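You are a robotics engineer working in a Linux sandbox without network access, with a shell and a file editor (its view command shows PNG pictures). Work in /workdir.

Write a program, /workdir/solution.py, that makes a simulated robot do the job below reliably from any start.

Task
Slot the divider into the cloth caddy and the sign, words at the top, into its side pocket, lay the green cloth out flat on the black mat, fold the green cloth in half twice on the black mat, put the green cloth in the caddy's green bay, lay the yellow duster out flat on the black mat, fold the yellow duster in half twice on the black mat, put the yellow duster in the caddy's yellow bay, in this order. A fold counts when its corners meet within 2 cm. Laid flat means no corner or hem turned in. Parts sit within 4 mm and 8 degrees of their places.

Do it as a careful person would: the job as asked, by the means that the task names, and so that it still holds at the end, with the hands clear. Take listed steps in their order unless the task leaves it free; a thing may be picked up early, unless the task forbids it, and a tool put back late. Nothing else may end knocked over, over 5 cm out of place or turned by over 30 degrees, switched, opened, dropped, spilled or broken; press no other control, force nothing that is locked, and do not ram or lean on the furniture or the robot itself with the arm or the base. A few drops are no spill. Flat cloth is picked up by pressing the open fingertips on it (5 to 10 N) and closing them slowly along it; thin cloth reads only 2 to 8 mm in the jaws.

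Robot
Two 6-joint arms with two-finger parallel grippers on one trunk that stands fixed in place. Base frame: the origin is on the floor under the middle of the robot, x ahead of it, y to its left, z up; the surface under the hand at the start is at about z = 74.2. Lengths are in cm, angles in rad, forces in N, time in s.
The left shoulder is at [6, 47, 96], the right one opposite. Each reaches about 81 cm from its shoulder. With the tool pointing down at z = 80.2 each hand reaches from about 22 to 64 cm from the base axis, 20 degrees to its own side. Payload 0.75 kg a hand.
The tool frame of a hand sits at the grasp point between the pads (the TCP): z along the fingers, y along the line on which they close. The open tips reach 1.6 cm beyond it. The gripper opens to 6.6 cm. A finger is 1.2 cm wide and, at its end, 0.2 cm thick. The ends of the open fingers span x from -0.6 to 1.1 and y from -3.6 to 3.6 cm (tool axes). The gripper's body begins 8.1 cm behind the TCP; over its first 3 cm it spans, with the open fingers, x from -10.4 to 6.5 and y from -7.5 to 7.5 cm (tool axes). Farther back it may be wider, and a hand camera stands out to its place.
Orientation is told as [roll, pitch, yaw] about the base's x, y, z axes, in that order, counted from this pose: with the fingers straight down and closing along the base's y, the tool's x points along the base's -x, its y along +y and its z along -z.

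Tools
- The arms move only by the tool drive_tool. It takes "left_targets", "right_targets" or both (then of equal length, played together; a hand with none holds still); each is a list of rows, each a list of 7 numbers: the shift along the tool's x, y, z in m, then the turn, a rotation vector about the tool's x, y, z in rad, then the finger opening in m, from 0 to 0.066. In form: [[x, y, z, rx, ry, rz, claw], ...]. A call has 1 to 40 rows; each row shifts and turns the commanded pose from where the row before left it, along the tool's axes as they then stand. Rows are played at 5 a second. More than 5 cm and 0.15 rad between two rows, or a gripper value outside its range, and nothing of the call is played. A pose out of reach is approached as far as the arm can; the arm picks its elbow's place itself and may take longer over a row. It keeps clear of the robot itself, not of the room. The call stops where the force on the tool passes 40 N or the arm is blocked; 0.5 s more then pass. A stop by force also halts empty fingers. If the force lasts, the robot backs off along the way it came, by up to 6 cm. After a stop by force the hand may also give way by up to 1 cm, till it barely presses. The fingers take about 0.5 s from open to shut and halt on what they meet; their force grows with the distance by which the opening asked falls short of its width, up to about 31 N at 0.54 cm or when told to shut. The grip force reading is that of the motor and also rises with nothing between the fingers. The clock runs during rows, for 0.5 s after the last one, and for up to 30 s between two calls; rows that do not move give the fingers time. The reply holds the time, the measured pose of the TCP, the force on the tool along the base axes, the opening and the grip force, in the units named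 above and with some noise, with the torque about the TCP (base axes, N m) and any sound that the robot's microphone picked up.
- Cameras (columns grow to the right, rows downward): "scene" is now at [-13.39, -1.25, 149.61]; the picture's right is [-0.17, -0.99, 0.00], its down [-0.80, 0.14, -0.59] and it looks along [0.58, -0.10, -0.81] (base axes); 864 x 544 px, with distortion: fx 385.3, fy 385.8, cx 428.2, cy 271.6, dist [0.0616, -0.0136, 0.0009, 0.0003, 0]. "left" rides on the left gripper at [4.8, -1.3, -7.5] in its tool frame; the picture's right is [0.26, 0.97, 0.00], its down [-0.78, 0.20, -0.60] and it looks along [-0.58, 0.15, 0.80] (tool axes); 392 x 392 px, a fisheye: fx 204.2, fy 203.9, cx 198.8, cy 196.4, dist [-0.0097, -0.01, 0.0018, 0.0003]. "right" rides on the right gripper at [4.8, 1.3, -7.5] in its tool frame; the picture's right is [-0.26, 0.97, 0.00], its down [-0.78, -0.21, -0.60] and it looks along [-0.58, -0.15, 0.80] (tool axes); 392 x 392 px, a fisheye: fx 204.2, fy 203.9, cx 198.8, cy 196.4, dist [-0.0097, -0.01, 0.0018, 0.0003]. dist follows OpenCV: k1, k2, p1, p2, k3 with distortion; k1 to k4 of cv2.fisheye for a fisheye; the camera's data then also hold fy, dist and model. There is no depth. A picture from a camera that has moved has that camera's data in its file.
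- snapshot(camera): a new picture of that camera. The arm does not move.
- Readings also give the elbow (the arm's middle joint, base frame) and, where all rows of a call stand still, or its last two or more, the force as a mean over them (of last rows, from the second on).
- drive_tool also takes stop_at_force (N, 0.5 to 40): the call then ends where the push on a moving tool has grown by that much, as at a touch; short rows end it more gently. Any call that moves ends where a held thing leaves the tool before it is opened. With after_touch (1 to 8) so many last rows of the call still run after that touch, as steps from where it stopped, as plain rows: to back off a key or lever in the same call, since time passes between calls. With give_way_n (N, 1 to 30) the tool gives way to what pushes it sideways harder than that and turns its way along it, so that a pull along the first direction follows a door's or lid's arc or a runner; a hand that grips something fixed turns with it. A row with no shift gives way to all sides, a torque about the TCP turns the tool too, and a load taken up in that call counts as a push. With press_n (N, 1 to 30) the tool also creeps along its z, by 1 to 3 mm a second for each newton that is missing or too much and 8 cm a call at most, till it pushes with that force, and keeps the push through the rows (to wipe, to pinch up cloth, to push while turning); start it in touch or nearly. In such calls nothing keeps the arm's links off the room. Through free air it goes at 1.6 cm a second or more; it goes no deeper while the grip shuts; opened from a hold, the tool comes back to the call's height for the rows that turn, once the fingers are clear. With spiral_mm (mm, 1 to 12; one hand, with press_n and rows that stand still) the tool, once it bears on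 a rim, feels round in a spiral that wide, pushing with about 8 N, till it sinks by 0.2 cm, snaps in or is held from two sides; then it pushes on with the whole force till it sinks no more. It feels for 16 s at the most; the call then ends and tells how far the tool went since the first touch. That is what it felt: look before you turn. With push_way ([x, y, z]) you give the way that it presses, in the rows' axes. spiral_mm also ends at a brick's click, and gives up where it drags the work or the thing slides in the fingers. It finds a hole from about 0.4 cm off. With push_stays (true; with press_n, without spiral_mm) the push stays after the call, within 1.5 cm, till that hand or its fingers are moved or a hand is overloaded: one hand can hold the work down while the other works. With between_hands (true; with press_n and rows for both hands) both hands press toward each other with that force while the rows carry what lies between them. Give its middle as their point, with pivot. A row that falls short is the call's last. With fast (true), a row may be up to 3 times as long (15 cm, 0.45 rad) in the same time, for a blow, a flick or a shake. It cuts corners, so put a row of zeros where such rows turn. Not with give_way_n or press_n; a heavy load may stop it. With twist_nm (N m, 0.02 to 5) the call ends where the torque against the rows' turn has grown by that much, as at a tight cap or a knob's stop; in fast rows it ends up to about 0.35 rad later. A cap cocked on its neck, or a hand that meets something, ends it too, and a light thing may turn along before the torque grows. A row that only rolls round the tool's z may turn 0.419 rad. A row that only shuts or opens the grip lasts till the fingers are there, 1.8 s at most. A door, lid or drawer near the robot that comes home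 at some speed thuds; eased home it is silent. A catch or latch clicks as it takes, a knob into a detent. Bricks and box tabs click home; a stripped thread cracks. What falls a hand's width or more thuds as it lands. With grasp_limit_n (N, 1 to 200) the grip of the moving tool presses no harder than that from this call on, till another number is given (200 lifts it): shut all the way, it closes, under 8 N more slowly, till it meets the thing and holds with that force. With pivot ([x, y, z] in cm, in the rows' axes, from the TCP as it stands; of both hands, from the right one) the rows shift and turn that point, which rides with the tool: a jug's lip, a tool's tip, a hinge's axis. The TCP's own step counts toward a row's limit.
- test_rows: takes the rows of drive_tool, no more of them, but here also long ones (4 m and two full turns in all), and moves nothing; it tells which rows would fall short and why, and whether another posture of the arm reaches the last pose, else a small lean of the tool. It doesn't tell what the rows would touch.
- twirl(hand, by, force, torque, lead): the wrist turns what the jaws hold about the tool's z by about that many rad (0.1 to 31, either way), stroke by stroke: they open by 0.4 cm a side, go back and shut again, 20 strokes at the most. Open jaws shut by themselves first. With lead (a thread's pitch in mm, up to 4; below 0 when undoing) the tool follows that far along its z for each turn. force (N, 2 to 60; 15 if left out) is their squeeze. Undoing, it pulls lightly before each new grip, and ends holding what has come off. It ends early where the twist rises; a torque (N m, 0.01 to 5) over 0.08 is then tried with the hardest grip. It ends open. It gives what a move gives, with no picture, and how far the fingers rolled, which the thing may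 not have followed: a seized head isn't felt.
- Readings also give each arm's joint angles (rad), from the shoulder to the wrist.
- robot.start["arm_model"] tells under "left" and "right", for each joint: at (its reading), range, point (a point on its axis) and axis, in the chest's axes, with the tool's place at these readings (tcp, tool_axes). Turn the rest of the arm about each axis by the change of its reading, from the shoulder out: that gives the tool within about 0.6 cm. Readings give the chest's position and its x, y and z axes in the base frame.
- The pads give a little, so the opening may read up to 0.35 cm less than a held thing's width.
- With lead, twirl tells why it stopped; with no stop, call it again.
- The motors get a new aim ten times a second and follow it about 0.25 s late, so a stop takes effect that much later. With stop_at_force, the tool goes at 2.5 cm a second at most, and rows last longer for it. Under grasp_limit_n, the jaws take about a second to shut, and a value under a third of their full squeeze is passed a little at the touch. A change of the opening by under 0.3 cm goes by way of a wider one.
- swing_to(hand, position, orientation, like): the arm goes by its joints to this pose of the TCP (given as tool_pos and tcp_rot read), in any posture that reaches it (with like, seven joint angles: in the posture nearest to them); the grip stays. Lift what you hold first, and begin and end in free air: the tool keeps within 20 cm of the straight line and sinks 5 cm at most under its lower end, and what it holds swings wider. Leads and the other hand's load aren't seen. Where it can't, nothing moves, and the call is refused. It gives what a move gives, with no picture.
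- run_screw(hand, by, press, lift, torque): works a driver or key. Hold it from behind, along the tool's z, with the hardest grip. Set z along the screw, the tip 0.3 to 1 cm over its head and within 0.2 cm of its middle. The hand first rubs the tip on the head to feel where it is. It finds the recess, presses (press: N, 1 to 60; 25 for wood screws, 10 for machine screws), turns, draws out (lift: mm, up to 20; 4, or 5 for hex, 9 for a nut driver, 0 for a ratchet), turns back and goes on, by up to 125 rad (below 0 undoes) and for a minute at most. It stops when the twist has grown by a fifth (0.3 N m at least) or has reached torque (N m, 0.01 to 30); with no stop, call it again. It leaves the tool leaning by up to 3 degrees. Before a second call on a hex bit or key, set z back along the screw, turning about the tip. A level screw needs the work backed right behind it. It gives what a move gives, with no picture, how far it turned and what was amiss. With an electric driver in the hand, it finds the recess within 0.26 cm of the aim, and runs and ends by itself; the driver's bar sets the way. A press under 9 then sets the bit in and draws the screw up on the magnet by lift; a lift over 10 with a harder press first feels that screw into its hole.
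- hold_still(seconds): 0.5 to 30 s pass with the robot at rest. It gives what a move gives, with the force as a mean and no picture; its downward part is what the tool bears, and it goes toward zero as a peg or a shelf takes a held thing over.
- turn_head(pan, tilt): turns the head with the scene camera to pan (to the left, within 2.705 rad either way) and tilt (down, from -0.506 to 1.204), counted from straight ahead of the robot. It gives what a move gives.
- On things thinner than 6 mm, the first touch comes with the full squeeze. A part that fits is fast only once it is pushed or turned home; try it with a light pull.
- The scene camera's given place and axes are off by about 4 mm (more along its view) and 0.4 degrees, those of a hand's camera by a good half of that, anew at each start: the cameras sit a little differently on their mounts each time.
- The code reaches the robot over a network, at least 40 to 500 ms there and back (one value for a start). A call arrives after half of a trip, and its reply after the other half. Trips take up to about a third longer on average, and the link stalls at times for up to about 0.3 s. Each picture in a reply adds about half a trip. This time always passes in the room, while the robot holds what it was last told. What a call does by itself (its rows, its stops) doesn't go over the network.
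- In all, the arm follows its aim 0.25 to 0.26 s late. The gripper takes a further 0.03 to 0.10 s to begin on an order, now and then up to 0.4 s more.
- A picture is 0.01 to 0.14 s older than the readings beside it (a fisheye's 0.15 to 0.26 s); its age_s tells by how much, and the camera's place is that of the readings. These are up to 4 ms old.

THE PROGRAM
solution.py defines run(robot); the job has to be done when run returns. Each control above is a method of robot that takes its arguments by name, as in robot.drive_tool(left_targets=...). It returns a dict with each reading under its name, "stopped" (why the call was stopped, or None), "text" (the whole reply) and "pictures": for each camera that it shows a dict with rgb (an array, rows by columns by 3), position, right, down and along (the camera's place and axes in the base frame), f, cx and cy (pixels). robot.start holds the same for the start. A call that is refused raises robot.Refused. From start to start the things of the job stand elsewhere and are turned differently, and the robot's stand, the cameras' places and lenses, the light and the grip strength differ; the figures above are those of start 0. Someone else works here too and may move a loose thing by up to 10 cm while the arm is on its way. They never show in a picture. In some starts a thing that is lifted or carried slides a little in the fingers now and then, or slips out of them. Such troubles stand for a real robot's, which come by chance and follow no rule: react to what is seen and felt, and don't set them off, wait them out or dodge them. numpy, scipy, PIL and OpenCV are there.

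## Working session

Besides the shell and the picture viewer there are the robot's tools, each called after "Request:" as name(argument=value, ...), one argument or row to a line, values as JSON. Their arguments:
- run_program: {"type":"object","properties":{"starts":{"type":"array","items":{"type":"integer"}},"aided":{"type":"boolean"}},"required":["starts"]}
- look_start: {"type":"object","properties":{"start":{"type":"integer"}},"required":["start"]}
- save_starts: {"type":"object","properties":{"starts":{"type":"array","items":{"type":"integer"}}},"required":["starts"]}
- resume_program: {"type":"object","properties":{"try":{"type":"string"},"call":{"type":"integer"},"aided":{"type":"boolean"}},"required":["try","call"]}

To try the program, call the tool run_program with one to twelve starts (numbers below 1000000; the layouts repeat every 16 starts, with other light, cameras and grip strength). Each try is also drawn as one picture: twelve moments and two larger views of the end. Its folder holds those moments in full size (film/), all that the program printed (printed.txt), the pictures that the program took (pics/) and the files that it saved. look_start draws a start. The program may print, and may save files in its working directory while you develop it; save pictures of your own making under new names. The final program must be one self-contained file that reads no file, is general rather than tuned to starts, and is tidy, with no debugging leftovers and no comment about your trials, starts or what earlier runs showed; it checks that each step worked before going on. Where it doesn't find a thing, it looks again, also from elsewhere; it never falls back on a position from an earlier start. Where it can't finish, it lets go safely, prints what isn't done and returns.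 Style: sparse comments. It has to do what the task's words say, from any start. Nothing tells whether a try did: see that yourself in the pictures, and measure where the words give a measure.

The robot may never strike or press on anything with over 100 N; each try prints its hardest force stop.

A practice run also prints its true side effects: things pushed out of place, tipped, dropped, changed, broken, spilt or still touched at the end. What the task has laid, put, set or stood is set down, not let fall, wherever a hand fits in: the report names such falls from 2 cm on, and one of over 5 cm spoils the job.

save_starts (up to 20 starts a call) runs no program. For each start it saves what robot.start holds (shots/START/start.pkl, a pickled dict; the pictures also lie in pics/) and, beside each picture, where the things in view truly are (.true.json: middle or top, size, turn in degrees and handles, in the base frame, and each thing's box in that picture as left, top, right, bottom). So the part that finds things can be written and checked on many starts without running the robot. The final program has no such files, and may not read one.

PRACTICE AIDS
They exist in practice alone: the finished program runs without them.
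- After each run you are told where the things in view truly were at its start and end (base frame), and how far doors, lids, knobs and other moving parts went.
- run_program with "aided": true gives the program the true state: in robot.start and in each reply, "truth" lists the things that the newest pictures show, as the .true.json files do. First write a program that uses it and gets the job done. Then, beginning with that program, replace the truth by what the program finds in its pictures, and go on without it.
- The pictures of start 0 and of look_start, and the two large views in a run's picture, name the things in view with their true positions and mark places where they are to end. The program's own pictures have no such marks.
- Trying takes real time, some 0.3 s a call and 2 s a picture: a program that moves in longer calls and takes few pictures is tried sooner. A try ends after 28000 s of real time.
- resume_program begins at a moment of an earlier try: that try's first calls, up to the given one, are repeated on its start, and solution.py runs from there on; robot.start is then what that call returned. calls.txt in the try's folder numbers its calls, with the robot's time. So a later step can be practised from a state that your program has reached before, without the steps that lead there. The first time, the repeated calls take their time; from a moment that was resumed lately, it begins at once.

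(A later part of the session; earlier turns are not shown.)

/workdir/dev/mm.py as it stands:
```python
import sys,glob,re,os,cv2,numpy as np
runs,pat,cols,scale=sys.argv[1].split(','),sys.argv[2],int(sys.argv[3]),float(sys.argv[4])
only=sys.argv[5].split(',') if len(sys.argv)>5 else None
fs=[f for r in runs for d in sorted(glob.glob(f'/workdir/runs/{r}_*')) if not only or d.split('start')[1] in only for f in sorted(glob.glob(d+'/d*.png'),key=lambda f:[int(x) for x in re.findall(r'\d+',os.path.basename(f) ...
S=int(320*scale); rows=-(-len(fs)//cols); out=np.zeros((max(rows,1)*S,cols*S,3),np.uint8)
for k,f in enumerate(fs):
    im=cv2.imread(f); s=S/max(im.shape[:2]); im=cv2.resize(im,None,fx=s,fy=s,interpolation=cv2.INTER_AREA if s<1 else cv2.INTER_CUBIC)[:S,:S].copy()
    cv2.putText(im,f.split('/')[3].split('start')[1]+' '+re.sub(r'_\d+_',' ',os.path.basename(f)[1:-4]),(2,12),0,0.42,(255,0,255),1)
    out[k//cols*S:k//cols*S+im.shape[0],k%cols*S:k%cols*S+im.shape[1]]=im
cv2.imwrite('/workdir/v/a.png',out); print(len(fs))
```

View /workdir/v/a.png

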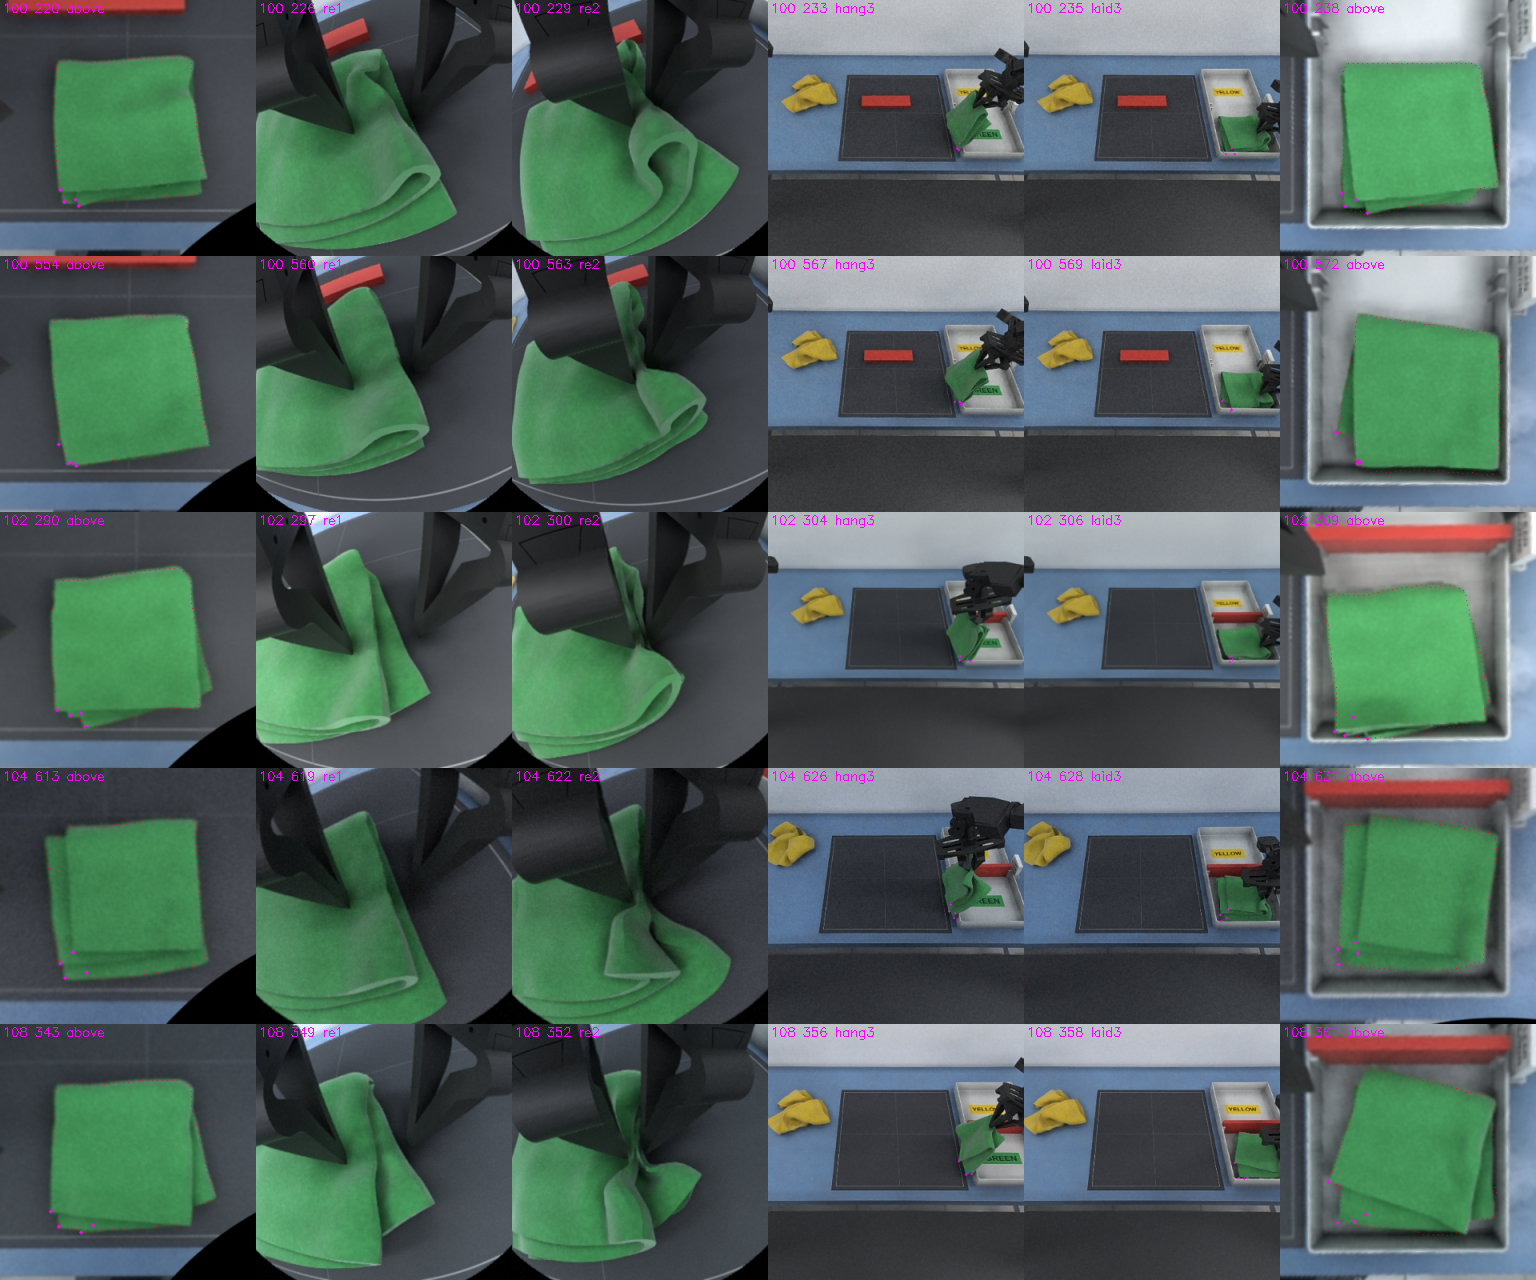

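```bash
cd /workdir; for s in 101 103 105 107 109 111; do echo == $s; grep -h -E '^M|Error|Trouble' runs/088_start$s/log.txt | cut -c3-150 | grep -v -E 'cross|leans|bar |short|CYCLE|f2h|room|^(divider|sign)' ; done
```

```text
== 101
DROPPED divider
  loose right 4.91 4.91 [2.93 0.04 1.11]
PLATES 216.5
  mishap 195 the cloth slipped
  mishap 264 the cloth is not where it was seen
y flat0 354 t747 open 0.93 sides [24.7 26.4 26.8 25.9] z [0.1 0.1 0.5 0.1] box [27.6 28.4] at [-4.5  0.8]
y flat1 373 t782 open 0.93 sides [25.8 26.4 26.3 26.5] z [0.1 0.1 0.6 0.1] box [27.6 28.5] at [-4.9  0.7]
y flat0 390 t828 open 0.95 sides [24.8 26.6 25.9 26.6] z [0.1 0.1 0.1 0.1] box [27.9 28.2] at [-4.6  1.6]
y flat1 407 t861 open 0.93 sides [26.1 26.7 25.8 26.5] z [0.1 0.1 0.3 0.1] box [27.5 28.2] at [-5.3  1.5]
y flat0 425 t902 open 0.96 sides [26.6 26.8 25.9 27.2] z [0.2 0.1 0.9 0.1] box [27.9 28.4] at [-1.8  2. ]
y flat1 436 t920 open 0.95 sides [26.6 26.7 26.5 27.3] z [0.2 0.1 0.9 0.1] box [27.9 28.3] at [-1.6  2. ]
y f1 460 t972 WORST 2.5 [ 0.  -0.8  0.7] [-2.5  0.3  0.3] box [15.5 28. ] at [-16.8   2.3]
y f2 487 t1021 XY 4.2 3d 4.2 [2.3 1.2 0. ] [ 1.5 -2.9  0.6] [1.3 0.1 1.3] box [15.4 16.1] at [-16.3   6.7]
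  spine 0.49
y stow 509 t1056 XY 3.9 3d 4.6 [ 2.1 -2.7  0.7] [1.1 0.3 1.5] [2.8 1.1 3.2] box [13.7 16.2] at [-7.4  6.1]
DONE 1056.3
y flat0 586 t1243 open 0.96 sides [26.3 25.6 25.3 26.2] z [0.8 1.1 1.6 0.5] box [27.9 27.9] at [-4.7  1.6]
  if ROBOT[0].time > X.until: raise Trouble('time')
un_path>.Trouble: time
== 103
DROPPED sign
  loose right 4.9 4.9 [-2.2   0.    0.93]
PLATES 264.5
y flat0 207 t437 open 0.96 sides [27.4 26.6 25.9 26.1] z [0.5 0.9 0.1 0.1] box [27.2 27.8] at [-2.   1.7]
y f1 224 t478 WORST 2.8 [ 0.  -0.8  0.1] [ 2.5 -1.2  0.6] box [15.2 28.2] at [-17.2   2. ]
y f2 249 t535 XY 3.6 3d 3.7 [-0.2 -2.3  0. ] [ 1.7 -2.3  0. ] [-1.9 -1.9  0.5] box [15.8 15.9] at [-15.2   7.9]
  spine 0.31
y stow 272 t578 XY 11.3 3d 11.3 [-1.4 -0.4  0. ] [-9.7 -5.7  1.1] [-8.  -4.9  2.6] box [17.5 18.6] at [-3.  10.4]
DONE 578.4
  mishap 274 the cloth is out of reach
  mishap 277 the cloth is out of reach
  mishap 280 the cloth is out of reach
  mishap 284 the cloth is out of reach
y flat0 369 t801 open 0.95 sides [25.8 25.4 25.4 25.1] z [1.6 0.1 0.8 1.9] box [27.5 28.3] at [-5.4  0.5]
y flat1 387 t839 open 0.94 sides [25.9 26.2 26.5 25.9] z [1.6 0.1 0.9 1.7] box [27.6 28.2] at [-5.4  0.2]
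y f1 410 t889 WORST 2.5 [1.6 1.7 0.8] [-0.3  2.1  0.3] box [14.6 28.9] at [-17.4   2.5]
y f2 441 t952 XY 2.8 3d 2.9 [-0.1 -2.   0. ] [ 1.1 -1.   0.3] [1.9 0.  0.6] box [14.8 15.5] at [-15.1   7.8]
  spine 0.29
y stow 464 t995 XY 13.8 3d 13.8 [-10.9  -8.4   0.2] [-9.7 -8.5  0.7] [ 0.3 -0.7  1.1] box [14.8 22.9] at [-1.1 11.6]
DONE 995.3
y flat0 546 t1203 open 0.91 sides [26.4 25.3 26.3 24.8] z [1.9 1.7 0.1 0.1] box [27.5 28.5] at [-3.6  2. ]
y flat1 564 t1241 open 0.91 sides [26.3 25.3 26.9 26.1] z [1.9 1.3 0.2 0.1] box [27.4 28.4] at [-3.9  2. ]
  if ROBOT[0].time > X.until: raise Trouble('time')
un_path>.Trouble: time
== 105
DROPPED divider
  loose right 4.91 4.91 [2.93 0.18 0.76]
FAILED Trouble('the divider is not in its place')
PLATES 595.5
y flat0 414 t719 open 0.98 sides [26.2 26.8 27.5 25.5] z [0.9 0.1 0.1 0.7] box [27.6 28.3] at [-2.8  2. ]
y flat1 424 t737 open 0.97 sides [26.6 26.8 27.5 26.2] z [0.9 0.1 0.1 1.2] box [27.6 28.1] at [-2.6  2.1]
y f1 447 t778 WORST 1.5 [0.7 1.1 0.8] [-0.1  1.4  0.5] box [14.4 28.4] at [-18.1   4.5]
y f2 472 t829 XY 2.3 3d 2.3 [-2.1 -0.9  0.1] [-0.1 -0.3  0.5] [-0.4 -0.1  0.9] box [14.  15.7] at [-15.8   6.5]
  spine 0.2
  mishap 487 only one half of the cloth was caught
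y f2 490 t856 XY 2.4 3d 2.4 [-2.2 -0.9  0.1] [-0.1 -0.3  0.6] [-0.7 -1.4  0.9] box [13.9 15.7] at [-15.6   6.4]
  spine 0.34
y stow 512 t893 XY 13.5 3d 14.0 [1.  2.5 0. ] [-4.9 -9.6  3.7] [-5.3 -7.7  4. ] box [10.8 20.9] at [-2.2  9.9]
DONE 893.8
  mishap 520 the cloth slipped
  mishap 603 the cloth slipped
y flat0 644 t1195 open 0.93 sides [25.4 24.6 26.2 24.1] z [1.9 0.9 0.1 0.3] box [27.3 28. ] at [-4.8  1.5]
y flat1 665 t1234 open 0.93 sides [25.1 24.7 26.2 26. ] z [1.9 0.1 0.1 0.1] box [27.6 27.7] at [-5.   1.4]
  if ROBOT[0].time > X.until: raise Trouble('time')
un_path>.Trouble: time
== 107
DROPPED divider
  loose right 4.86 4.86 [-2.96 -0.19  1.04]
  loose right 0.0 0.0 [-3.1   0.88  1.05]
  loose right 0.0 0.0 [-3.2  -0.1   2.99]
  loose right 0.0 0.0 [-2.97  0.18  2.27]
  loose right 4.89 4.89 [-2.22  0.5   2.76]
  loose right 4.89 4.89 [-2.97  0.12  0.91]
PLATES 394.9
  mishap 295 the cloth slipped
y flat0 302 t526 open 0.96 sides [26.  26.1 26.5 26.3] z [0.6 0.1 0.2 0.9] box [27.7 28.1] at [-1.5 -0.2]
y flat1 320 t556 open 0.96 sides [26.3 26.5 26.4 26.5] z [0.6 0.1 0.2 1.2] box [27.6 28.2] at [-1.6 -0.1]
y f1 344 t593 WORST 2.0 [1.7 0.8 0.6] [-1.7 -0.6  0.5] box [14.5 27.7] at [-16.    1.9]
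y f2 372 t645 XY 2.9 3d 2.9 [ 0.5 -2.7  0.6] [-0.7 -1.1  0.7] [0.4 0.2 1.1] box [14.7 15.4] at [-15.3   7.2]
  spine 0.3
y stow 396 t679 XY 11.6 3d 11.6 [0.7 0.8 0.4] [ -1.6 -10.6   0.6] [-3.6 -8.6  0.7] box [12.7 22. ] at [-5.1 10.5]
DONE 679.4
  mishap 407 the cloth slipped
y flat0 498 t896 open 0.96 sides [26.5 26.7 26.6 24.6] z [0.6 0.2 0.1 1. ] box [27.4 27.8] at [-1.6  2.4]
y flat1 508 t915 open 0.97 sides [26.7 26.9 26.7 24.9] z [0.6 0.2 0.1 0.8] box [27.6 27.6] at [-1.8  2.1]
y f1 533 t959 WORST 2.2 [2.  0.8 0.3] [0.  1.2 0.1] box [14.4 28.3] at [-17.    2.9]
y f2 559 t1005 XY 3.7 3d 3.9 [0.  0.9 0. ] [0.1 2.5 0.8] [1.8 3.2 1.2] box [15.  15.8] at [-16.    4.6]
  spine 0.27
  mishap 574 only one half of the cloth was caught
y f2 577 t1027 XY 3.6 3d 3.9 [-0.1  0.8  0. ] [-0.2  2.5  1. ] [1.5 3.3 1.3] box [14.8 15.7] at [-16.2   3.2]
  spine 0.27
  mishap 592 only one half of the cloth was caught
y f2 595 t1049 XY 3.6 3d 3.9 [-0.1  0.8  0. ] [-0.2  2.4  1. ] [1.5 3.3 1.3] box [14.8 15.7] at [-16.2   2.2]
  spine 0.27
  mishap 610 only one half of the cloth was caught
y f2 613 t1071 XY 3.6 3d 3.8 [-0.1  0.8  0. ] [-0.2  2.4  1.1] [1.4 3.3 1.4] box [14.9 15.6] at [-16.1   0.8]
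  AGAIN
  mishap 621 the cloth slipped
  mishap 655 the cloth is not where it was seen
  if ROBOT[0].time > X.until: raise Trouble('time')
un_path>.Trouble: time
== 109
DROPPED sign
  loose right 4.89 4.89 [ 1.98 -0.11  0.81]
PLATES 323.4
  mishap 278 the cloth slipped
  mishap 336 the cloth slipped
  if ROBOT[0].time > X.until: raise Trouble('time')
un_path>.Trouble: time
== 111
DROPPED divider
  loose right 0.0 0.0 [-1.6   0.13  4.98]
  loose right 4.93 4.93 [-2.74  0.09  2.87]
PLATES 277.1
y flat0 280 t558 open 0.96 sides [25.2 26.5 26.2 27.4] z [0.1 0.3 0.2 0.2] box [27.3 28. ] at [-5.1 -1.2]
y flat1 299 t593 open 0.97 sides [26.1 26.9 26.8 27.4] z [0.1 0.3 0.2 0.2] box [27.4 27.8] at [-5.  -1.1]
  mishap 310 stopped in row 4 (right hand): the force on the tool passed 
y f1 316 t630 WORST 24.2 [13.1  2.2  0. ] [24.   2.8  0.2] box [23.9 28.4] at [-5.9 -0. ]
  AGAIN
  mishap 327 the cloth slipped
  mishap 341 the cloth slipped
  mishap 354 stopped in row 8 (right hand): the force on the tool passed 
  mishap 374 stopped in row 2 (left hand): the arm was blocked; the comma
  mishap 401 stopped in row 3 (left hand): the force on the tool passed i
  mishap 420 stopped in row 7 (left hand): the force on the tool passed i
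  mishap 439 the cloth slipped
  mishap 452 stopped in row 9 (left hand): the force on the tool passed i
  mishap 490 the cloth slipped
  mishap 502 stopped in row 6 (right hand): the force on the tool passed 
  mishap 532 the cloth slipped
  mishap 547 stopped in row 5 (right hand): the force on the tool passed 
  mishap 563 stopped in row 8 (left hand): the force on the tool passed i
  mishap 582 the cloth slipped
  mishap 596 the cloth slipped
  if ROBOT[0].time > X.until: raise Trouble('time')
un_path>.Trouble: time
```

```bash
cd /workdir; grep -n -E '^   !|mishap|pinched' runs/088_start111/log.txt | cut -c1-230 | head -60; cat runs/088_start111/printed.txt | head -5; ls runs/088_start111 | head -20
```

```text
48:   pinched left 0.21 at [65.73 41.34] [-0.07 -0.75  0.31] [ 6.9 -1.2 12.3] 299.7
52:   pinched right 0.62 at [28.6  15.48] [ 0.28 -0.16  0.62] [ 3.   5.2 13. ] 331.8
61:   pinched left 0.29 at [43.46  3.11] [0.71 0.26 0.4 ] [ 1.3  1.3 10.1] 376.1
70:   pinched left 0.3 at [57.5  13.64] [ 0.01 -0.14  0.55] [ 4.  -5.2 12.3] 411.5
71:   pinched right 0.19 at [35.87  6.99] [ 0.75 -0.24  0.3 ] [ 2.6  3.7 13.9] 411.5
77:   pinched left 0.26 at [35.05 -6.86] [0.3  0.23 0.39] [ 0.6 -0.6 13.5] 449.0
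87:   ! 251 488.9 ['stopped in row 10 (left hand): the held thing left the tool; the commanded pose is now the measured one']
88:   pinched left 0.26 at [56.9  13.61] [-0.21 -0.47  0.4 ] [ 4.5 -3.6 11.4] 496.9
89:   pinched right 0.67 at [52.59 -9.99] [-0.35  0.07  0.22] [ 0.5  0.7 11.9] 496.9
100:   pinched left 0.35 at [34.63 11.3 ] [0.3 0.  0.2] [-0.1  0.9 13.6] 537.2
101:   pinched right 0.29 at [ 36.16 -13.01] [0.37 0.11 0.16] [ 1.6  0.  11.7] 537.2
120:   pinched left 0.43 at [42.13 14.11] [ 0.17 -0.2   0.33] [ 0.8 -0.3 21.8] 612.2
121:   pinched right 0.62 at [43.4  -9.28] [-0.08  0.14  0.19] [ 2.4  2.4 26. ] 612.2
122:   ! 310 615.8 ['stopped in row 4 (right hand): the force on the tool passed its limit at 40 N (the readings are from after the stop); the commanded pose is now the measured one']
123:M   mishap 310 stopped in row 4 (right hand): the force on the tool passed 
135:   pinched left 0.35 at [48.62 16.39] [-0.6  -0.18  0.19] [-3.   0.1 13.2] 651.5
136:   pinched right 0.3 at [54.84 -7.2 ] [-0.75  0.38  0.42] [ 3.4  2.5 14.8] 651.5
137:   ! 327 655.2 ['stopped in row 7 (right hand): the held thing left the tool; the commanded pose is now the measured one']
138:M   mishap 327 the cloth slipped
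142:   pinched right 0.69 at [42.36  2.45] [-0.59  0.45  0.27] [-4.  -5.  11.6] 688.9
143:   ! 341 690.8 ['stopped in row 2 (right hand): the held thing left the tool; the commanded pose is now the measured one']
144:M   mishap 341 the cloth slipped
148:   pinched right 0.45 at [33.12  4.7 ] [ 0.96 -0.42  0.1 ] [-0.2 -3.4 10.1] 717.0
149:   ! 354 721.2 ['stopped in row 8 (right hand): the force on the tool passed its limit at 40 N (the readings are from after the stop); the commanded pose is now the measured one']
150:M   mishap 354 stopped in row 8 (right hand): the force on the tool passed 
151:   ! 355 722.7 ['stopped in row 4 (right hand): the force on the tool passed its limit at 40 N (the readings are from after the stop); the commanded pose is now the measured one']
152:   ! 356 724.3 ['stopped in row 4 (right hand): the force on the tool passed its limit at 40 N (the readings are from after the stop); the commanded pose is now the measured one']
157:   pinched left 0.26 at [33.14 -2.75] [0.65 0.04 0.35] [ 2. -1. 11.] 758.2
158:   ! 374 766.4 ['left hand out of reach, approached as far as the arm can: row 1 (row 1: the arm is stretched; short by 4.7 cm and 0.14 rad)', 'stopped in row 2 (left hand): the arm was blocked; the commanded pose is now the m
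159:M   mishap 374 stopped in row 2 (left hand): the arm was blocked; the comma
160:   ! 382 776.2 ['left hand out of reach, approached as far as the arm can: row 1 (row 1: the arm is stretched; short by 4.7 cm and 0.14 rad)']
161:   ! 383 777.5 ['stopped in row 3 (left hand): the force on the tool passed its limit at 40 N (the readings are from after the stop); the commanded pose is now the measured one']
162:   ! 385 780.6 ['stopped in row 6 (left hand): the force on the tool passed its limit at 40 N (the readings are from after the stop); the commanded pose is now the measured one']
163:   ! 386 782.5 ['stopped in row 5 (left hand): the force on the tool passed its limit at 40 N (the readings are from after the stop); the commanded pose is now the measured one']
168:   pinched left 0.34 at [32.34  0.04] [0.55 0.28 0.57] [ 0.   2.3 13.8] 815.7
169:   ! 401 822.3 ['stopped in row 3 (left hand): the force on the tool passed its limit at 40 N (the readings are from after the stop); the commanded pose is now the measured one']
170:M   mishap 401 stopped in row 3 (left hand): the force on the tool passed i
171:   ! 404 828.7 ['stopped in row 3 (left hand): the force on the tool passed its limit at 40 N (the readings are from after the stop); the commanded pose is now the measured one']
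176:   pinched left 0.26 at [30.6  -3.51] [0.76 0.22 0.29] [ 3.8 -3.2 13.3] 858.0
177:   ! 420 861.4 ['stopped in row 7 (left hand): the force on the tool passed its limit at 40 N (the readings are from after the stop); the commanded pose is now the measured one']
178:M   mishap 420 stopped in row 7 (left hand): the force on the tool passed i
179:   ! 422 864.5 ['stopped in row 5 (left hand): the force on the tool passed its limit at 40 N (the readings are from after the stop); the commanded pose is now the measured one']
180:   ! 424 867.2 ['stopped in row 4 (left hand): the force on the tool passed its limit at 40 N (the readings are from after the stop); the commanded pose is now the measured one']
181:   ! 425 868.8 ['stopped in row 4 (left hand): the force on the tool passed its limit at 40 N (the readings are from after the stop); the commanded pose is now the measured one']
186:   pinched left 0.22 at [37.25  6.42] [-0.7  -0.18  0.22] [ 1.3 -3.6 11.6] 901.1
187:   ! 439 904.5 ['stopped in row 6 (left hand): the held thing left the tool; the commanded pose is now the measured one']
188:M   mishap 439 the cloth slipped
193:   pinched left 0.27 at [29.56  0.04] [0.56 0.07 0.27] [ 1.2  2.4 12.1] 925.3
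194:   ! 452 929.0 ['stopped in row 9 (left hand): the force on the tool passed its limit at 40 N (the readings are from after the stop); the commanded pose is now the measured one']
195:M   mishap 452 stopped in row 9 (left hand): the force on the tool passed i
196:   ! 454 931.9 ['stopped in row 5 (left hand): the force on the tool passed its limit at 40 N (the readings are from after the stop); the commanded pose is now the measured one']
197:   ! 456 935.1 ['stopped in row 6 (left hand): the force on the tool passed its limit at 40 N (the readings are from after the stop); the commanded pose is now the measured one']
202:   pinched left 0.42 at [40.88 -1.99] [0.64 0.01 0.42] [ 5.  -4.2 11.6] 970.0
203:   ! 478 980.7 ['left hand out of reach, approached as far as the arm can: row 1 (row 1: the arm is stretched; short by 4.8 cm and 0.14 rad)']
207:   pinched right 0.62 at [46.83  2.1 ] [-0.07  0.67  0.48] [-2.7 -2.3 26.5] 1008.6
208:   ! 490 1011.4 ['stopped in row 4 (left hand): the held thing left the tool; the commanded pose is now the measured one']
209:M   mishap 490 the cloth slipped
213:   pinched left 0.85 at [40.33 24.  ] [ 0.34 -0.14  0.  ] [ 0.   1.  13.4] 1029.4
214:   ! 502 1032.6 ['stopped in row 6 (right hand): the force on the tool passed its limit at 40 N (the readings are from after the stop); the commanded pose is now the measured one']
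215:M   mishap 502 stopped in row 6 (right hand): the force on the tool passed 
CRASH
calls.txt
ck160.pkl
ck172.pkl
ck189.pkl
ck206.pkl
ck223.pkl
ck242.pkl
ck262.pkl
ck280.pkl
ck299.pkl
ck316.pkl
ck332.pkl
ck344.pkl
ck360.pkl
ck390.pkl
ck410.pkl
ck429.pkl
ck443.pkl
ck461.pkl
ck480.pkl
```

```bash
cd /workdir; cat src/c_arm.py
```

```text
SURFACE = 74.2
TIP = 1.6
OPEN = 6.6
ROW_TIME = 0.2
TRIM_LIMIT = np.array([3.0] * 3 + [0.15] * 3)


class Pose:
    """A rigid frame; for a hand also the finger opening and how hard it is to press down."""

    def __init__(self, pos, axes=np.eye(3), grip=None, push=0.0):
        self.pos, self.axes, self.grip, self.push = np.array(pos, float), np.array(axes, float), grip, push

    def __matmul__(self, other):
        if isinstance(other, Pose):
            return Pose(self.pos + self.axes @ other.pos, self.axes @ other.axes)
        return np.asarray(other, float) @ self.axes.T + self.pos

    def inverse(self):
        return Pose(-self.pos @ self.axes, self.axes.T)

    def shifted(self, by, grip=None):
        return Pose(self.pos + by, self.axes, self.grip if grip is None else grip)

    def raised(self, by, grip=None):
        return self.shifted(UP * by, grip)

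    def opened(self, grip):
        return Pose(self.pos, self.axes, grip)

    def twisted(self, twist):
        return Pose(self.pos + twist[:3], turn(twist[3:]) @ self.axes, self.grip)

    def twist_to(self, other):
        return np.r_[other.pos - self.pos, turn_of(other.axes @ self.axes.T)]

    @property
    def yaw(self):
        return angle_of(self.axes[:, 0])

    @property
    def facing(self):
        """Heading of a hand."""
        return angle_of(-left_of(self.axes[:, 1]))

    @property
    def tip(self):
        return self.pos + TIP * self.axes[:, 2]


def level(xy, z, yaw):
    return Pose(at(xy, z), turn(UP * yaw))


def hand_axes(yaw, lean=0.0, cant=0.0):
    """Fingers down and closing across the heading yaw; they lean towards that heading and cant to its left."""
    return turn(UP * yaw) @ turn([cant, 0, 0]) @ turn([0, -lean, 0]) @ POINT_DOWN


def tips_at(tip, axes, grip=None):
    return Pose(tip - TIP * axes[:, 2], axes, grip)


class Arm:
    """One arm: its reach, its command, and how its true pose differs from the read one."""

    SPREAD = np.r_[[0.04] * 6, [0.5, 0.5, 0.15], [0.2] * 3, [0.004] * 3]
    LOOSENESS = np.diag([0.08] * 3 + [0.003] * 3) ** 2
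    FRICTION = np.array([4.0, 10.0, 5.5, 1.0, 1.0, 5.0]) / 1000
    STIFFNESS = np.array([2.4, 2.4, 2.7, 1.1, 1.1, 1.1]) * 1e4

    def __init__(self, name, start):
        self.name = name
        model = start["arm_model"][name]
        points = np.array(model["point"]) + start["chest position"]
        self.shoulder = points[1]
        self.side = np.sign(self.shoulder[1])
        self.upper, self.fore = norm(points[3] - points[1]), norm(points[5] - points[3])
        self.hand = norm(np.array(model["tcp"]) + start["chest position"] - points[5])
        self.information, self.evidence = np.diag(self.SPREAD ** -2), np.zeros(len(self.SPREAD))
        self.offsets = self.evidence.copy()
        self.update(start)
        self.aim = self.sent = self.read.opened(min(self.width, OPEN))
        self.trim, self.lead = np.zeros(6), np.zeros(6)

    def update(self, reply):
        axes = Rotation.from_euler("xyz", reply[self.name + "_tcp_rot"]).as_matrix() @ POINT_DOWN
        self.read = Pose(reply[self.name + "_tool_pos"], axes)
        self.width = reply[self.name + "_grip_width"]
        self.force = np.array(reply.get(self.name + "_mean force", reply[self.name + "_force"]))

    def links(self, pose):
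        wrist = pose.pos - self.hand * pose.axes[:, 2]
        span = wrist - self.shoulder
        out, far = unit(at(span, 0.0)), norm(span)
        rise = np.arcsin(span[2] / far) + np.arccos(
            np.clip((self.upper ** 2 + far ** 2 - self.fore ** 2) / (2 * self.upper * far), -1, 1))
        return out, rise, self.shoulder + self.upper * (np.cos(rise) * out + np.sin(rise) * UP), wrist

    def roll(self, pose):
        """Angle of the last joint."""
        _, _, elbow, wrist = self.links(pose)
        hinge = unit(np.cross(wrist - elbow, pose.axes[:, 2]))
        return float(np.arctan2(hinge @ pose.axes[:, 0], hinge @ pose.axes[:, 1]))

    def slack(self, pose):
        """How far, in cm, the pose lies inside the arm's comfortable range."""
        out, rise, elbow, wrist = self.links(pose)
        fore, z = unit(wrist - elbow), pose.axes[:, 2]
        bend, hinge = np.arccos(np.clip(fore @ z, -1, 1)), unit(np.cross(fore, z))
        span = norm(wrist - self.shoulder)
        return float(min(self.upper + self.fore - 0.6 - span, span - 16, 12 * (rise - 0.19), 12 * (bend - 0.25),
                         12 * (2.1 - bend), 8 * (2.8 - abs(self.roll(pose))), 8 * (hinge @ np.cross(UP, out) - 0.2)))

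    def error_basis(self, pose):
        """Twists of the tool (first nine) and its camera (all) per unit of each unknown offset."""
        out, _, elbow, wrist = self.links(pose)
        across, fore, z = np.cross(UP, out), unit(wrist - elbow), pose.axes[:, 2]
        joints = ((UP, self.shoulder), (across, self.shoulder), (across, elbow), (fore, wrist),
                  (unit(np.cross(fore, z)), wrist), (z, wrist))
        lens = pose @ [4.8, -1.3 * self.side, -7.5]
        turns = [np.r_[np.cross(a, pose.pos - p), a] for a, p in joints + tuple((a, lens) for a in pose.axes.T)]
        shifts = [np.r_[a, 0, 0, 0] for a in (*np.eye(3), *pose.axes.T)]
        return np.array(turns[:6] + shifts + turns[6:]).T

    def error(self, read):
        return self.error_basis(read)[:, :9] @ self.offsets[:9]

    def learn(self, twist, covariance):
        basis, weight = self.error_basis(self.read), np.linalg.inv(covariance + self.LOOSENESS)
        self.information = self.information + basis.T @ weight @ basis
        self.evidence = self.evidence + basis.T @ weight @ twist
        self.offsets = np.linalg.solve(self.information, self.evidence)

    def to_read(self, pose):
        guess = pose.twisted(-self.error(pose))
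        return pose.twisted(-self.error(guess))

    @property
    def pose(self):
        return self.read.twisted(self.error(self.read))

    @property
    def goal(self):
        return self.aim.twisted(self.error(self.aim))

    def reaches(self, *poses, slack=0.0):
        error = self.error(poses[0]) if self.slack(poses[0]) > -6 else np.zeros(6)
        return all(self.slack(p.twisted(-error)) >= slack for p in poses)

    def reaching(self, tip, yaw, lean=0.0, cant=0.0, grip=None, slack=0.5):
        """Pose with the fingertips at tip, leaning and canted as little more than asked as the reach allows."""
        low = tip[2] < SURFACE + 5
        options = [(abs(l - lean) + 1.6 * abs(c - cant) + (l - lean) ** 2, l, c)
                   for l in lean + np.arange(-0.5, 1.3, 0.05) for c in cant + np.arange(-0.7, 0.75, 0.1)
                   if np.hypot(l, c) < (0.7 if low else 1.35)]
        error, best = self.error(tips_at(tip, hand_axes(yaw, lean, cant))), (-np.inf, None)
        for _, l, c in sorted(options):
            pose = tips_at(tip, hand_axes(yaw, l, c), grip)
            room = self.slack(pose.twisted(-error))
            if room >= slack:
                return pose
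            best = max(best, (room, pose), key=lambda b: b[0])
        return best[1]

    def bearing(self, point):
        return angle_of(np.asarray(point)[:2] - self.shoulder[:2])

    def between(self, a, b, share):
        """Pose on the way from a to b, turning the way that the last joint allows."""
        turning = wrap(angle_of(b.axes[:, 1]) - angle_of(a.axes[:, 1]))
        if abs(turning) > 1.0 and min(-a.axes[2, 2], -b.axes[2, 2]) > 0.4:
            expected = self.roll(a) - self.roll(b) + wrap(self.bearing(b.pos) - self.bearing(a.pos))
            turning = expected + wrap(turning - expected)
        rest = turn_of(turn(-UP * turning) @ b.axes @ a.axes.T)
        return Pose(a.pos + share * (b.pos - a.pos), turn(UP * turning * share) @ turn(rest * share) @ a.axes,
                    a.grip + share * (b.grip - a.grip)), abs(turning) + norm(rest)

    def overcome(self, twist, pose):
        """Leads each joint's command by its friction, the way that it is to move."""
        jacobian = self.error_basis(pose)[:, :6]
        if pose.push:
            # the joints are wound up so that the fingertips press straight down and do not skid
            self.lead = np.zeros(6)
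            return jacobian @ (jacobian[2] * -pose.push / self.STIFFNESS)
        step = np.linalg.solve(jacobian, twist)
        self.lead = np.clip(self.lead + 5 * np.sign(step) * np.maximum(np.abs(step) - 3e-4, 0), -self.FRICTION, self.FRICTION)
        return jacobian @ self.lead

    def row_to(self, pose):
        command = pose.twisted(self.trim + self.overcome(self.aim.twist_to(pose), pose))
        shift, spin = (command.pos - self.sent.pos) @ self.sent.axes, turn_of(self.sent.axes.T @ command.axes)
        shift, spin = shift * min(1.0, 4.95 / max(norm(shift), 1e-9)), spin * min(1.0, 0.148 / max(norm(spin), 1e-9))
        self.aim, self.sent = pose, self.sent @ Pose(shift, turn(spin))
        return [float(v) for v in (*(shift / 100), *spin, np.clip(pose.grip, 0, OPEN) / 100)]

    def resume(self, sent):
        self.sent, self.aim = sent, self.read.opened(self.aim.grip)

    def body(self, grip):
        """Points on the outside of the hand, in the tool's frame."""
        fingers = [[x, side * (grip / 2 + y), z] for side in (-1, 1) for z, wide, thick in
                   ((TIP, 0.6, 0.2), (0, 0.8, 1.0), (-1.5, 1.0, 1.8), (-3, 1.3, 3.2), (-4.5, 1.8, 4.2), (-6.5, 2.0, 4.2))
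                   for x in (-wide, wide) for y in (0, thick)]
        rail = [[x, y, z] for x in (-3.5, 3.5) for y in np.linspace(-7.5, 7.5, 7) for z in (-8.1, -11.5)]
        camera = [[x, y - 1.3 * self.side, z] for x in (3.5, 6.5) for y in (-1.4, 1.4) for z in (-6.4, -9)]
        bracket = [[x, y, z] for x in (-7, -10.6) for y in (-3, 0, 3) for z in (-8.1, -11, -14)]
        wrist = [[x, y, z] for x in (-3, 3) for y in (-3.5, 3.5) for z in (-15, -19, -23)]
        return np.array(fingers + rail + camera + bracket + wrist)


class Rig:
    """Moves both arms in true coordinates."""

    def __init__(self, robot):
        self.robot = robot
        self.left, self.right = Arm("left", robot.start), Arm("right", robot.start)
        self.arms = (self.left, self.right)
        self.reply = robot.start

    def other(self, arm):
        return self.right if arm is self.left else self.left

    def note(self, reply):
        self.reply = reply
        for arm in self.arms:
            arm.update(reply)

    def play(self, paths, **options):
        """Plays lists of read poses as rows; gives the reason if it was stopped."""
        first, count, skip = 0, max(len(p) for p in paths.values()), 0
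        while first < count:
            rows, trails = {}, {}
            for arm, path in paths.items():
                rows[arm.name + "_targets"], trails[arm] = [], [(arm.sent, arm.aim)]
                for pose in path[first:first + 40]:
                    rows[arm.name + "_targets"].append(arm.row_to(pose))
                    trails[arm].append((arm.sent, arm.aim))
            self.note(self.robot.drive_tool(**rows, **options))
            stopped, played = self.reply["stopped"], min(count - first, 40)
            short = re.findall(r"(\w+) hand out of reach.*?row (\d+)", self.reply["text"])
            ends = re.findall(r"row (\d+)", stopped or "")[:1] or [number for _, number in short]
            row = min([played] + [max(int(number), 1) for number in ends])
            for arm, trail in trails.items():
                arm.sent, arm.aim = trail[row]
                if stopped and "row's line" in stopped:
                    way = unit(arm.sent.pos - trail[row - 1][0].pos)
                    arm.resume(arm.sent.shifted(way * ((arm.read.pos - arm.sent.pos) @ way)))
                elif stopped or arm.name in dict(short):
                    arm.resume(arm.read)
                elif "press_n" in options:
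                    way = arm.sent.axes @ options["push_way"]
                    arm.resume(arm.sent.shifted(way * ((arm.read.pos - arm.sent.pos) @ way + 0.4)))
            if stopped:
                return stopped
            # a row that falls short ends the call; the rest of the way is taken up a little farther on
            skip += row < played
            first = min(first + row + skip, count - 1) if row < played else first + row
        return None

    def press(self, paths, force, **options):
        """Plays the paths while the hands press down."""
        way = unit(sum(-UP @ arm.sent.axes for arm in paths))
        return self.play(paths, press_n=force, push_way=[float(v) for v in way], **options)

    def move(self, paths, speed=20.0, grip_speed=12.0, rest=0, **options):
        """Moves hands together through equally many true poses; speed (cm/s) may be given per leg."""
        paths = {arm: [p] if isinstance(p, Pose) else list(p) for arm, p in paths.items()}
        legs = max(len(p) for p in paths.values())
        steps = {arm: [arm.aim] for arm in paths}
        for leg, pace in enumerate(np.broadcast_to(speed, legs)):
            ends, count = {}, 1
            for arm, path in paths.items():
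                a, b = steps[arm][-1], arm.to_read(path[min(leg, len(path) - 1)])
                ends[arm] = a, b.opened(a.grip if b.grip is None else b.grip)
                count = max(count, norm(b.pos - a.pos) / (pace * ROW_TIME), arm.between(*ends[arm], 0)[1] / 0.13,
                            abs(ends[arm][1].grip - a.grip) / (grip_speed * ROW_TIME))
            count = int(np.ceil(count))
            for arm, (a, b) in ends.items():
                steps[arm] += [arm.between(a, b, k / count)[0] for k in range(1, count + 1)]
        return self.play({arm: s[1:] + [s[-1]] * rest for arm, s in steps.items()}, **options)

    def settle(self, *arms, within=0.2, angle=0.025, rounds=3, weights=(1, 1, 1)):
        """Trims the command in free air until the hands rest where they are aimed."""
        for _ in range(rounds):
            paths = {}
            for arm in arms:
                miss = arm.read.twist_to(arm.aim)
                if norm(miss[:3] * weights) > within or norm(miss[3:]) > angle:
                    miss *= min(0.8, 1.5 / max(norm(miss[:3]), 1e-6), 0.1 / max(norm(miss[3:]), 1e-6))
                    arm.trim = np.clip(arm.trim + miss, -TRIM_LIMIT, TRIM_LIMIT)
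                    arm.overcome(miss, arm.aim)
                    paths[arm] = [arm.aim] * 2
            if not paths or self.play(paths):
                break

    def grip(self, openings, speed=12.0, rest=1, **options):
        count = max(int(np.ceil(abs(o - arm.aim.grip) / (speed * ROW_TIME))) for arm, o in openings.items())
        return self.play({arm: [arm.aim.opened(g) for g in np.r_[np.linspace(arm.aim.grip, o, count + 1)[1:], [o] * rest]]
                          for arm, o in openings.items()}, **options)

    def parked(self, arm):
        return Pose(at(arm.shoulder + [21, -3 * arm.side, 0], SURFACE + 28), hand_axes(0.0), OPEN)

    def park(self, *arms):
        paths = {}
        for arm in arms or self.arms:
            here, home = arm.goal, self.parked(arm)
            if norm(here.pos - home.pos) > 3:
                inward = unit(at(arm.shoulder - here.pos, 0.0))
                rise = max(SURFACE + 16 - here.pos[2], 0.0)
                paths[arm] = [here.raised(rise / 2), here.shifted(UP * rise + inward * rise / 3), home]
        if paths:
            self.move(paths, 22)
```

```bash
cd /workdir; python dev/mm.py 088 'look' 8 0.6 111; sed -n 105,135p runs/088_start111/log.txt | cut -c1-200; sed -n 300,318p runs/088_start111/calls.txt | cut -c1-200
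```

```text
27
LOOK 280 t 558.6 wall 772 held [] area 0.94 (0.96, [[30.3, -12.1, 74.3], [29.4, 14.4, 74.5], [55.4, 17.2, 74.4], [55.4, -10.2, 74.4]])
     [((30.9, -12.0), 97, 0.8), ((55.7, -10.4), 103, 0.64), ((55.8, 17.1), 89, 0.86), ((30.2, 15.3), 100, 0.55)]
   square 0.939 [27.97 27.3 ] [0.63 1.77 0.23 1.65] True
M y flat0 280 t558 open 0.96 sides [25.2 26.5 26.2 27.4] z [0.1 0.3 0.2 0.2] box [27.3 28. ] at [-5.1 -1.2]
M   short [0.63 1.77 0.23 1.65]
   smooth [10] 1
   smooth [3] 1
LOOK 299 t 593.7 wall 809 held [] area 0.95 (0.97, [[30.3, -12.1, 74.3], [28.7, 14.8, 74.5], [55.4, 17.2, 74.4], [56.3, -10.2, 74.4]])
     [((30.9, -12.1), 97, 0.8), ((56.9, -10.1), 96, 0.68), ((55.8, 17.1), 87, 0.77), ((29.8, 15.3), 102, 0.63)]
   square 0.95 [27.83 27.41] [0.62 0.99 0.18 1.08] True
M y flat1 299 t593 open 0.97 sides [26.1 26.9 26.8 27.4] z [0.1 0.3 0.2 0.2] box [27.4 27.8] at [-5.  -1.1]
M   short [0.62 0.99 0.18 1.08]
   locate left [-0.12 -0.12] [ 0.04 -0.03] 92 0.033 1152
   locate right [-0.18  0.12] [ 0.02 -0.04] 79 0.032 1143
   touch [array([-0.  ,  0.13]), array([0.08, 0.13])]
   pinched left 0.43 at [42.13 14.11] [ 0.17 -0.2   0.33] [ 0.8 -0.3 21.8] 612.2
   pinched right 0.62 at [43.4  -9.28] [-0.08  0.14  0.19] [ 2.4  2.4 26. ] 612.2
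   ! 310 615.8 ['stopped in row 4 (right hand): the force on the tool passed its limit at 40 N (the readings are from after the stop); the commanded pose is now the measured one']
M   mishap 310 stopped in row 4 (right hand): the force on the tool passed 
LOOK 316 t 630.8 wall 860 held [] area 0.69 (0.71, [[30.5, -11.2, 74.3], [34.6, 15.6, 74.4], [47.7, 17.8, 74.4], [54.5, -8.4, 74.5]])
     [((31.0, -11.1), 96, 0.86), ((43.4, -11.7), 178, 0.0), ((55.0, -8.6), 88, 0.78), ((48.1, 17.8), 86, 0.77), ((35.7, 16.2), 96, 0.67)]
M y f1 316 t630 WORST 24.2 [13.1  2.2  0. ] [24.   2.8  0.2] box [23.9 28.4] at [-5.9 -0. ]
   neat 1 23.93 28.4 0.795
M   AGAIN
   square 0.689 [28.4  23.93] [2.08 1.5  2.97 7.21] True
   hem 1.75 [54.99 -8.62] [48.11 17.8 ]
   hem 1.63 [35.67 16.21] [ 31.  -11.1]
   hem 1.06 [ 31.  -11.1] [54.99 -8.62]
   locate left [ 0.06 -0.12] [-0.    0.03] 100 0.01 1267
   locate right [-0.12  0.36] [ 0.04 -0.01] 60 0.015 1404
   pinched left 0.35 at [48.62 16.39] [-0.6  -0.18  0.19] [-3.   0.1 13.2] 651.5
300 598.0 s drive_tool
301 598.3 s snapshot
302 598.8 s snapshot
303 600.4 s drive_tool
304 601.6 s drive_tool
305 603.0 s drive_tool
306 604.6 s drive_tool
307 612.2 s drive_tool
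308 613.9 s drive_tool
309 614.2 s snapshot
310 615.8 s drive_tool
311 619.6 s drive_tool
312 622.6 s drive_tool
313 624.2 s drive_tool
314 627.3 s drive_tool
315 630.8 s drive_tool
316 631.1 s snapshot
317 635.1 s drive_tool
318 635.4 s snapshot
```

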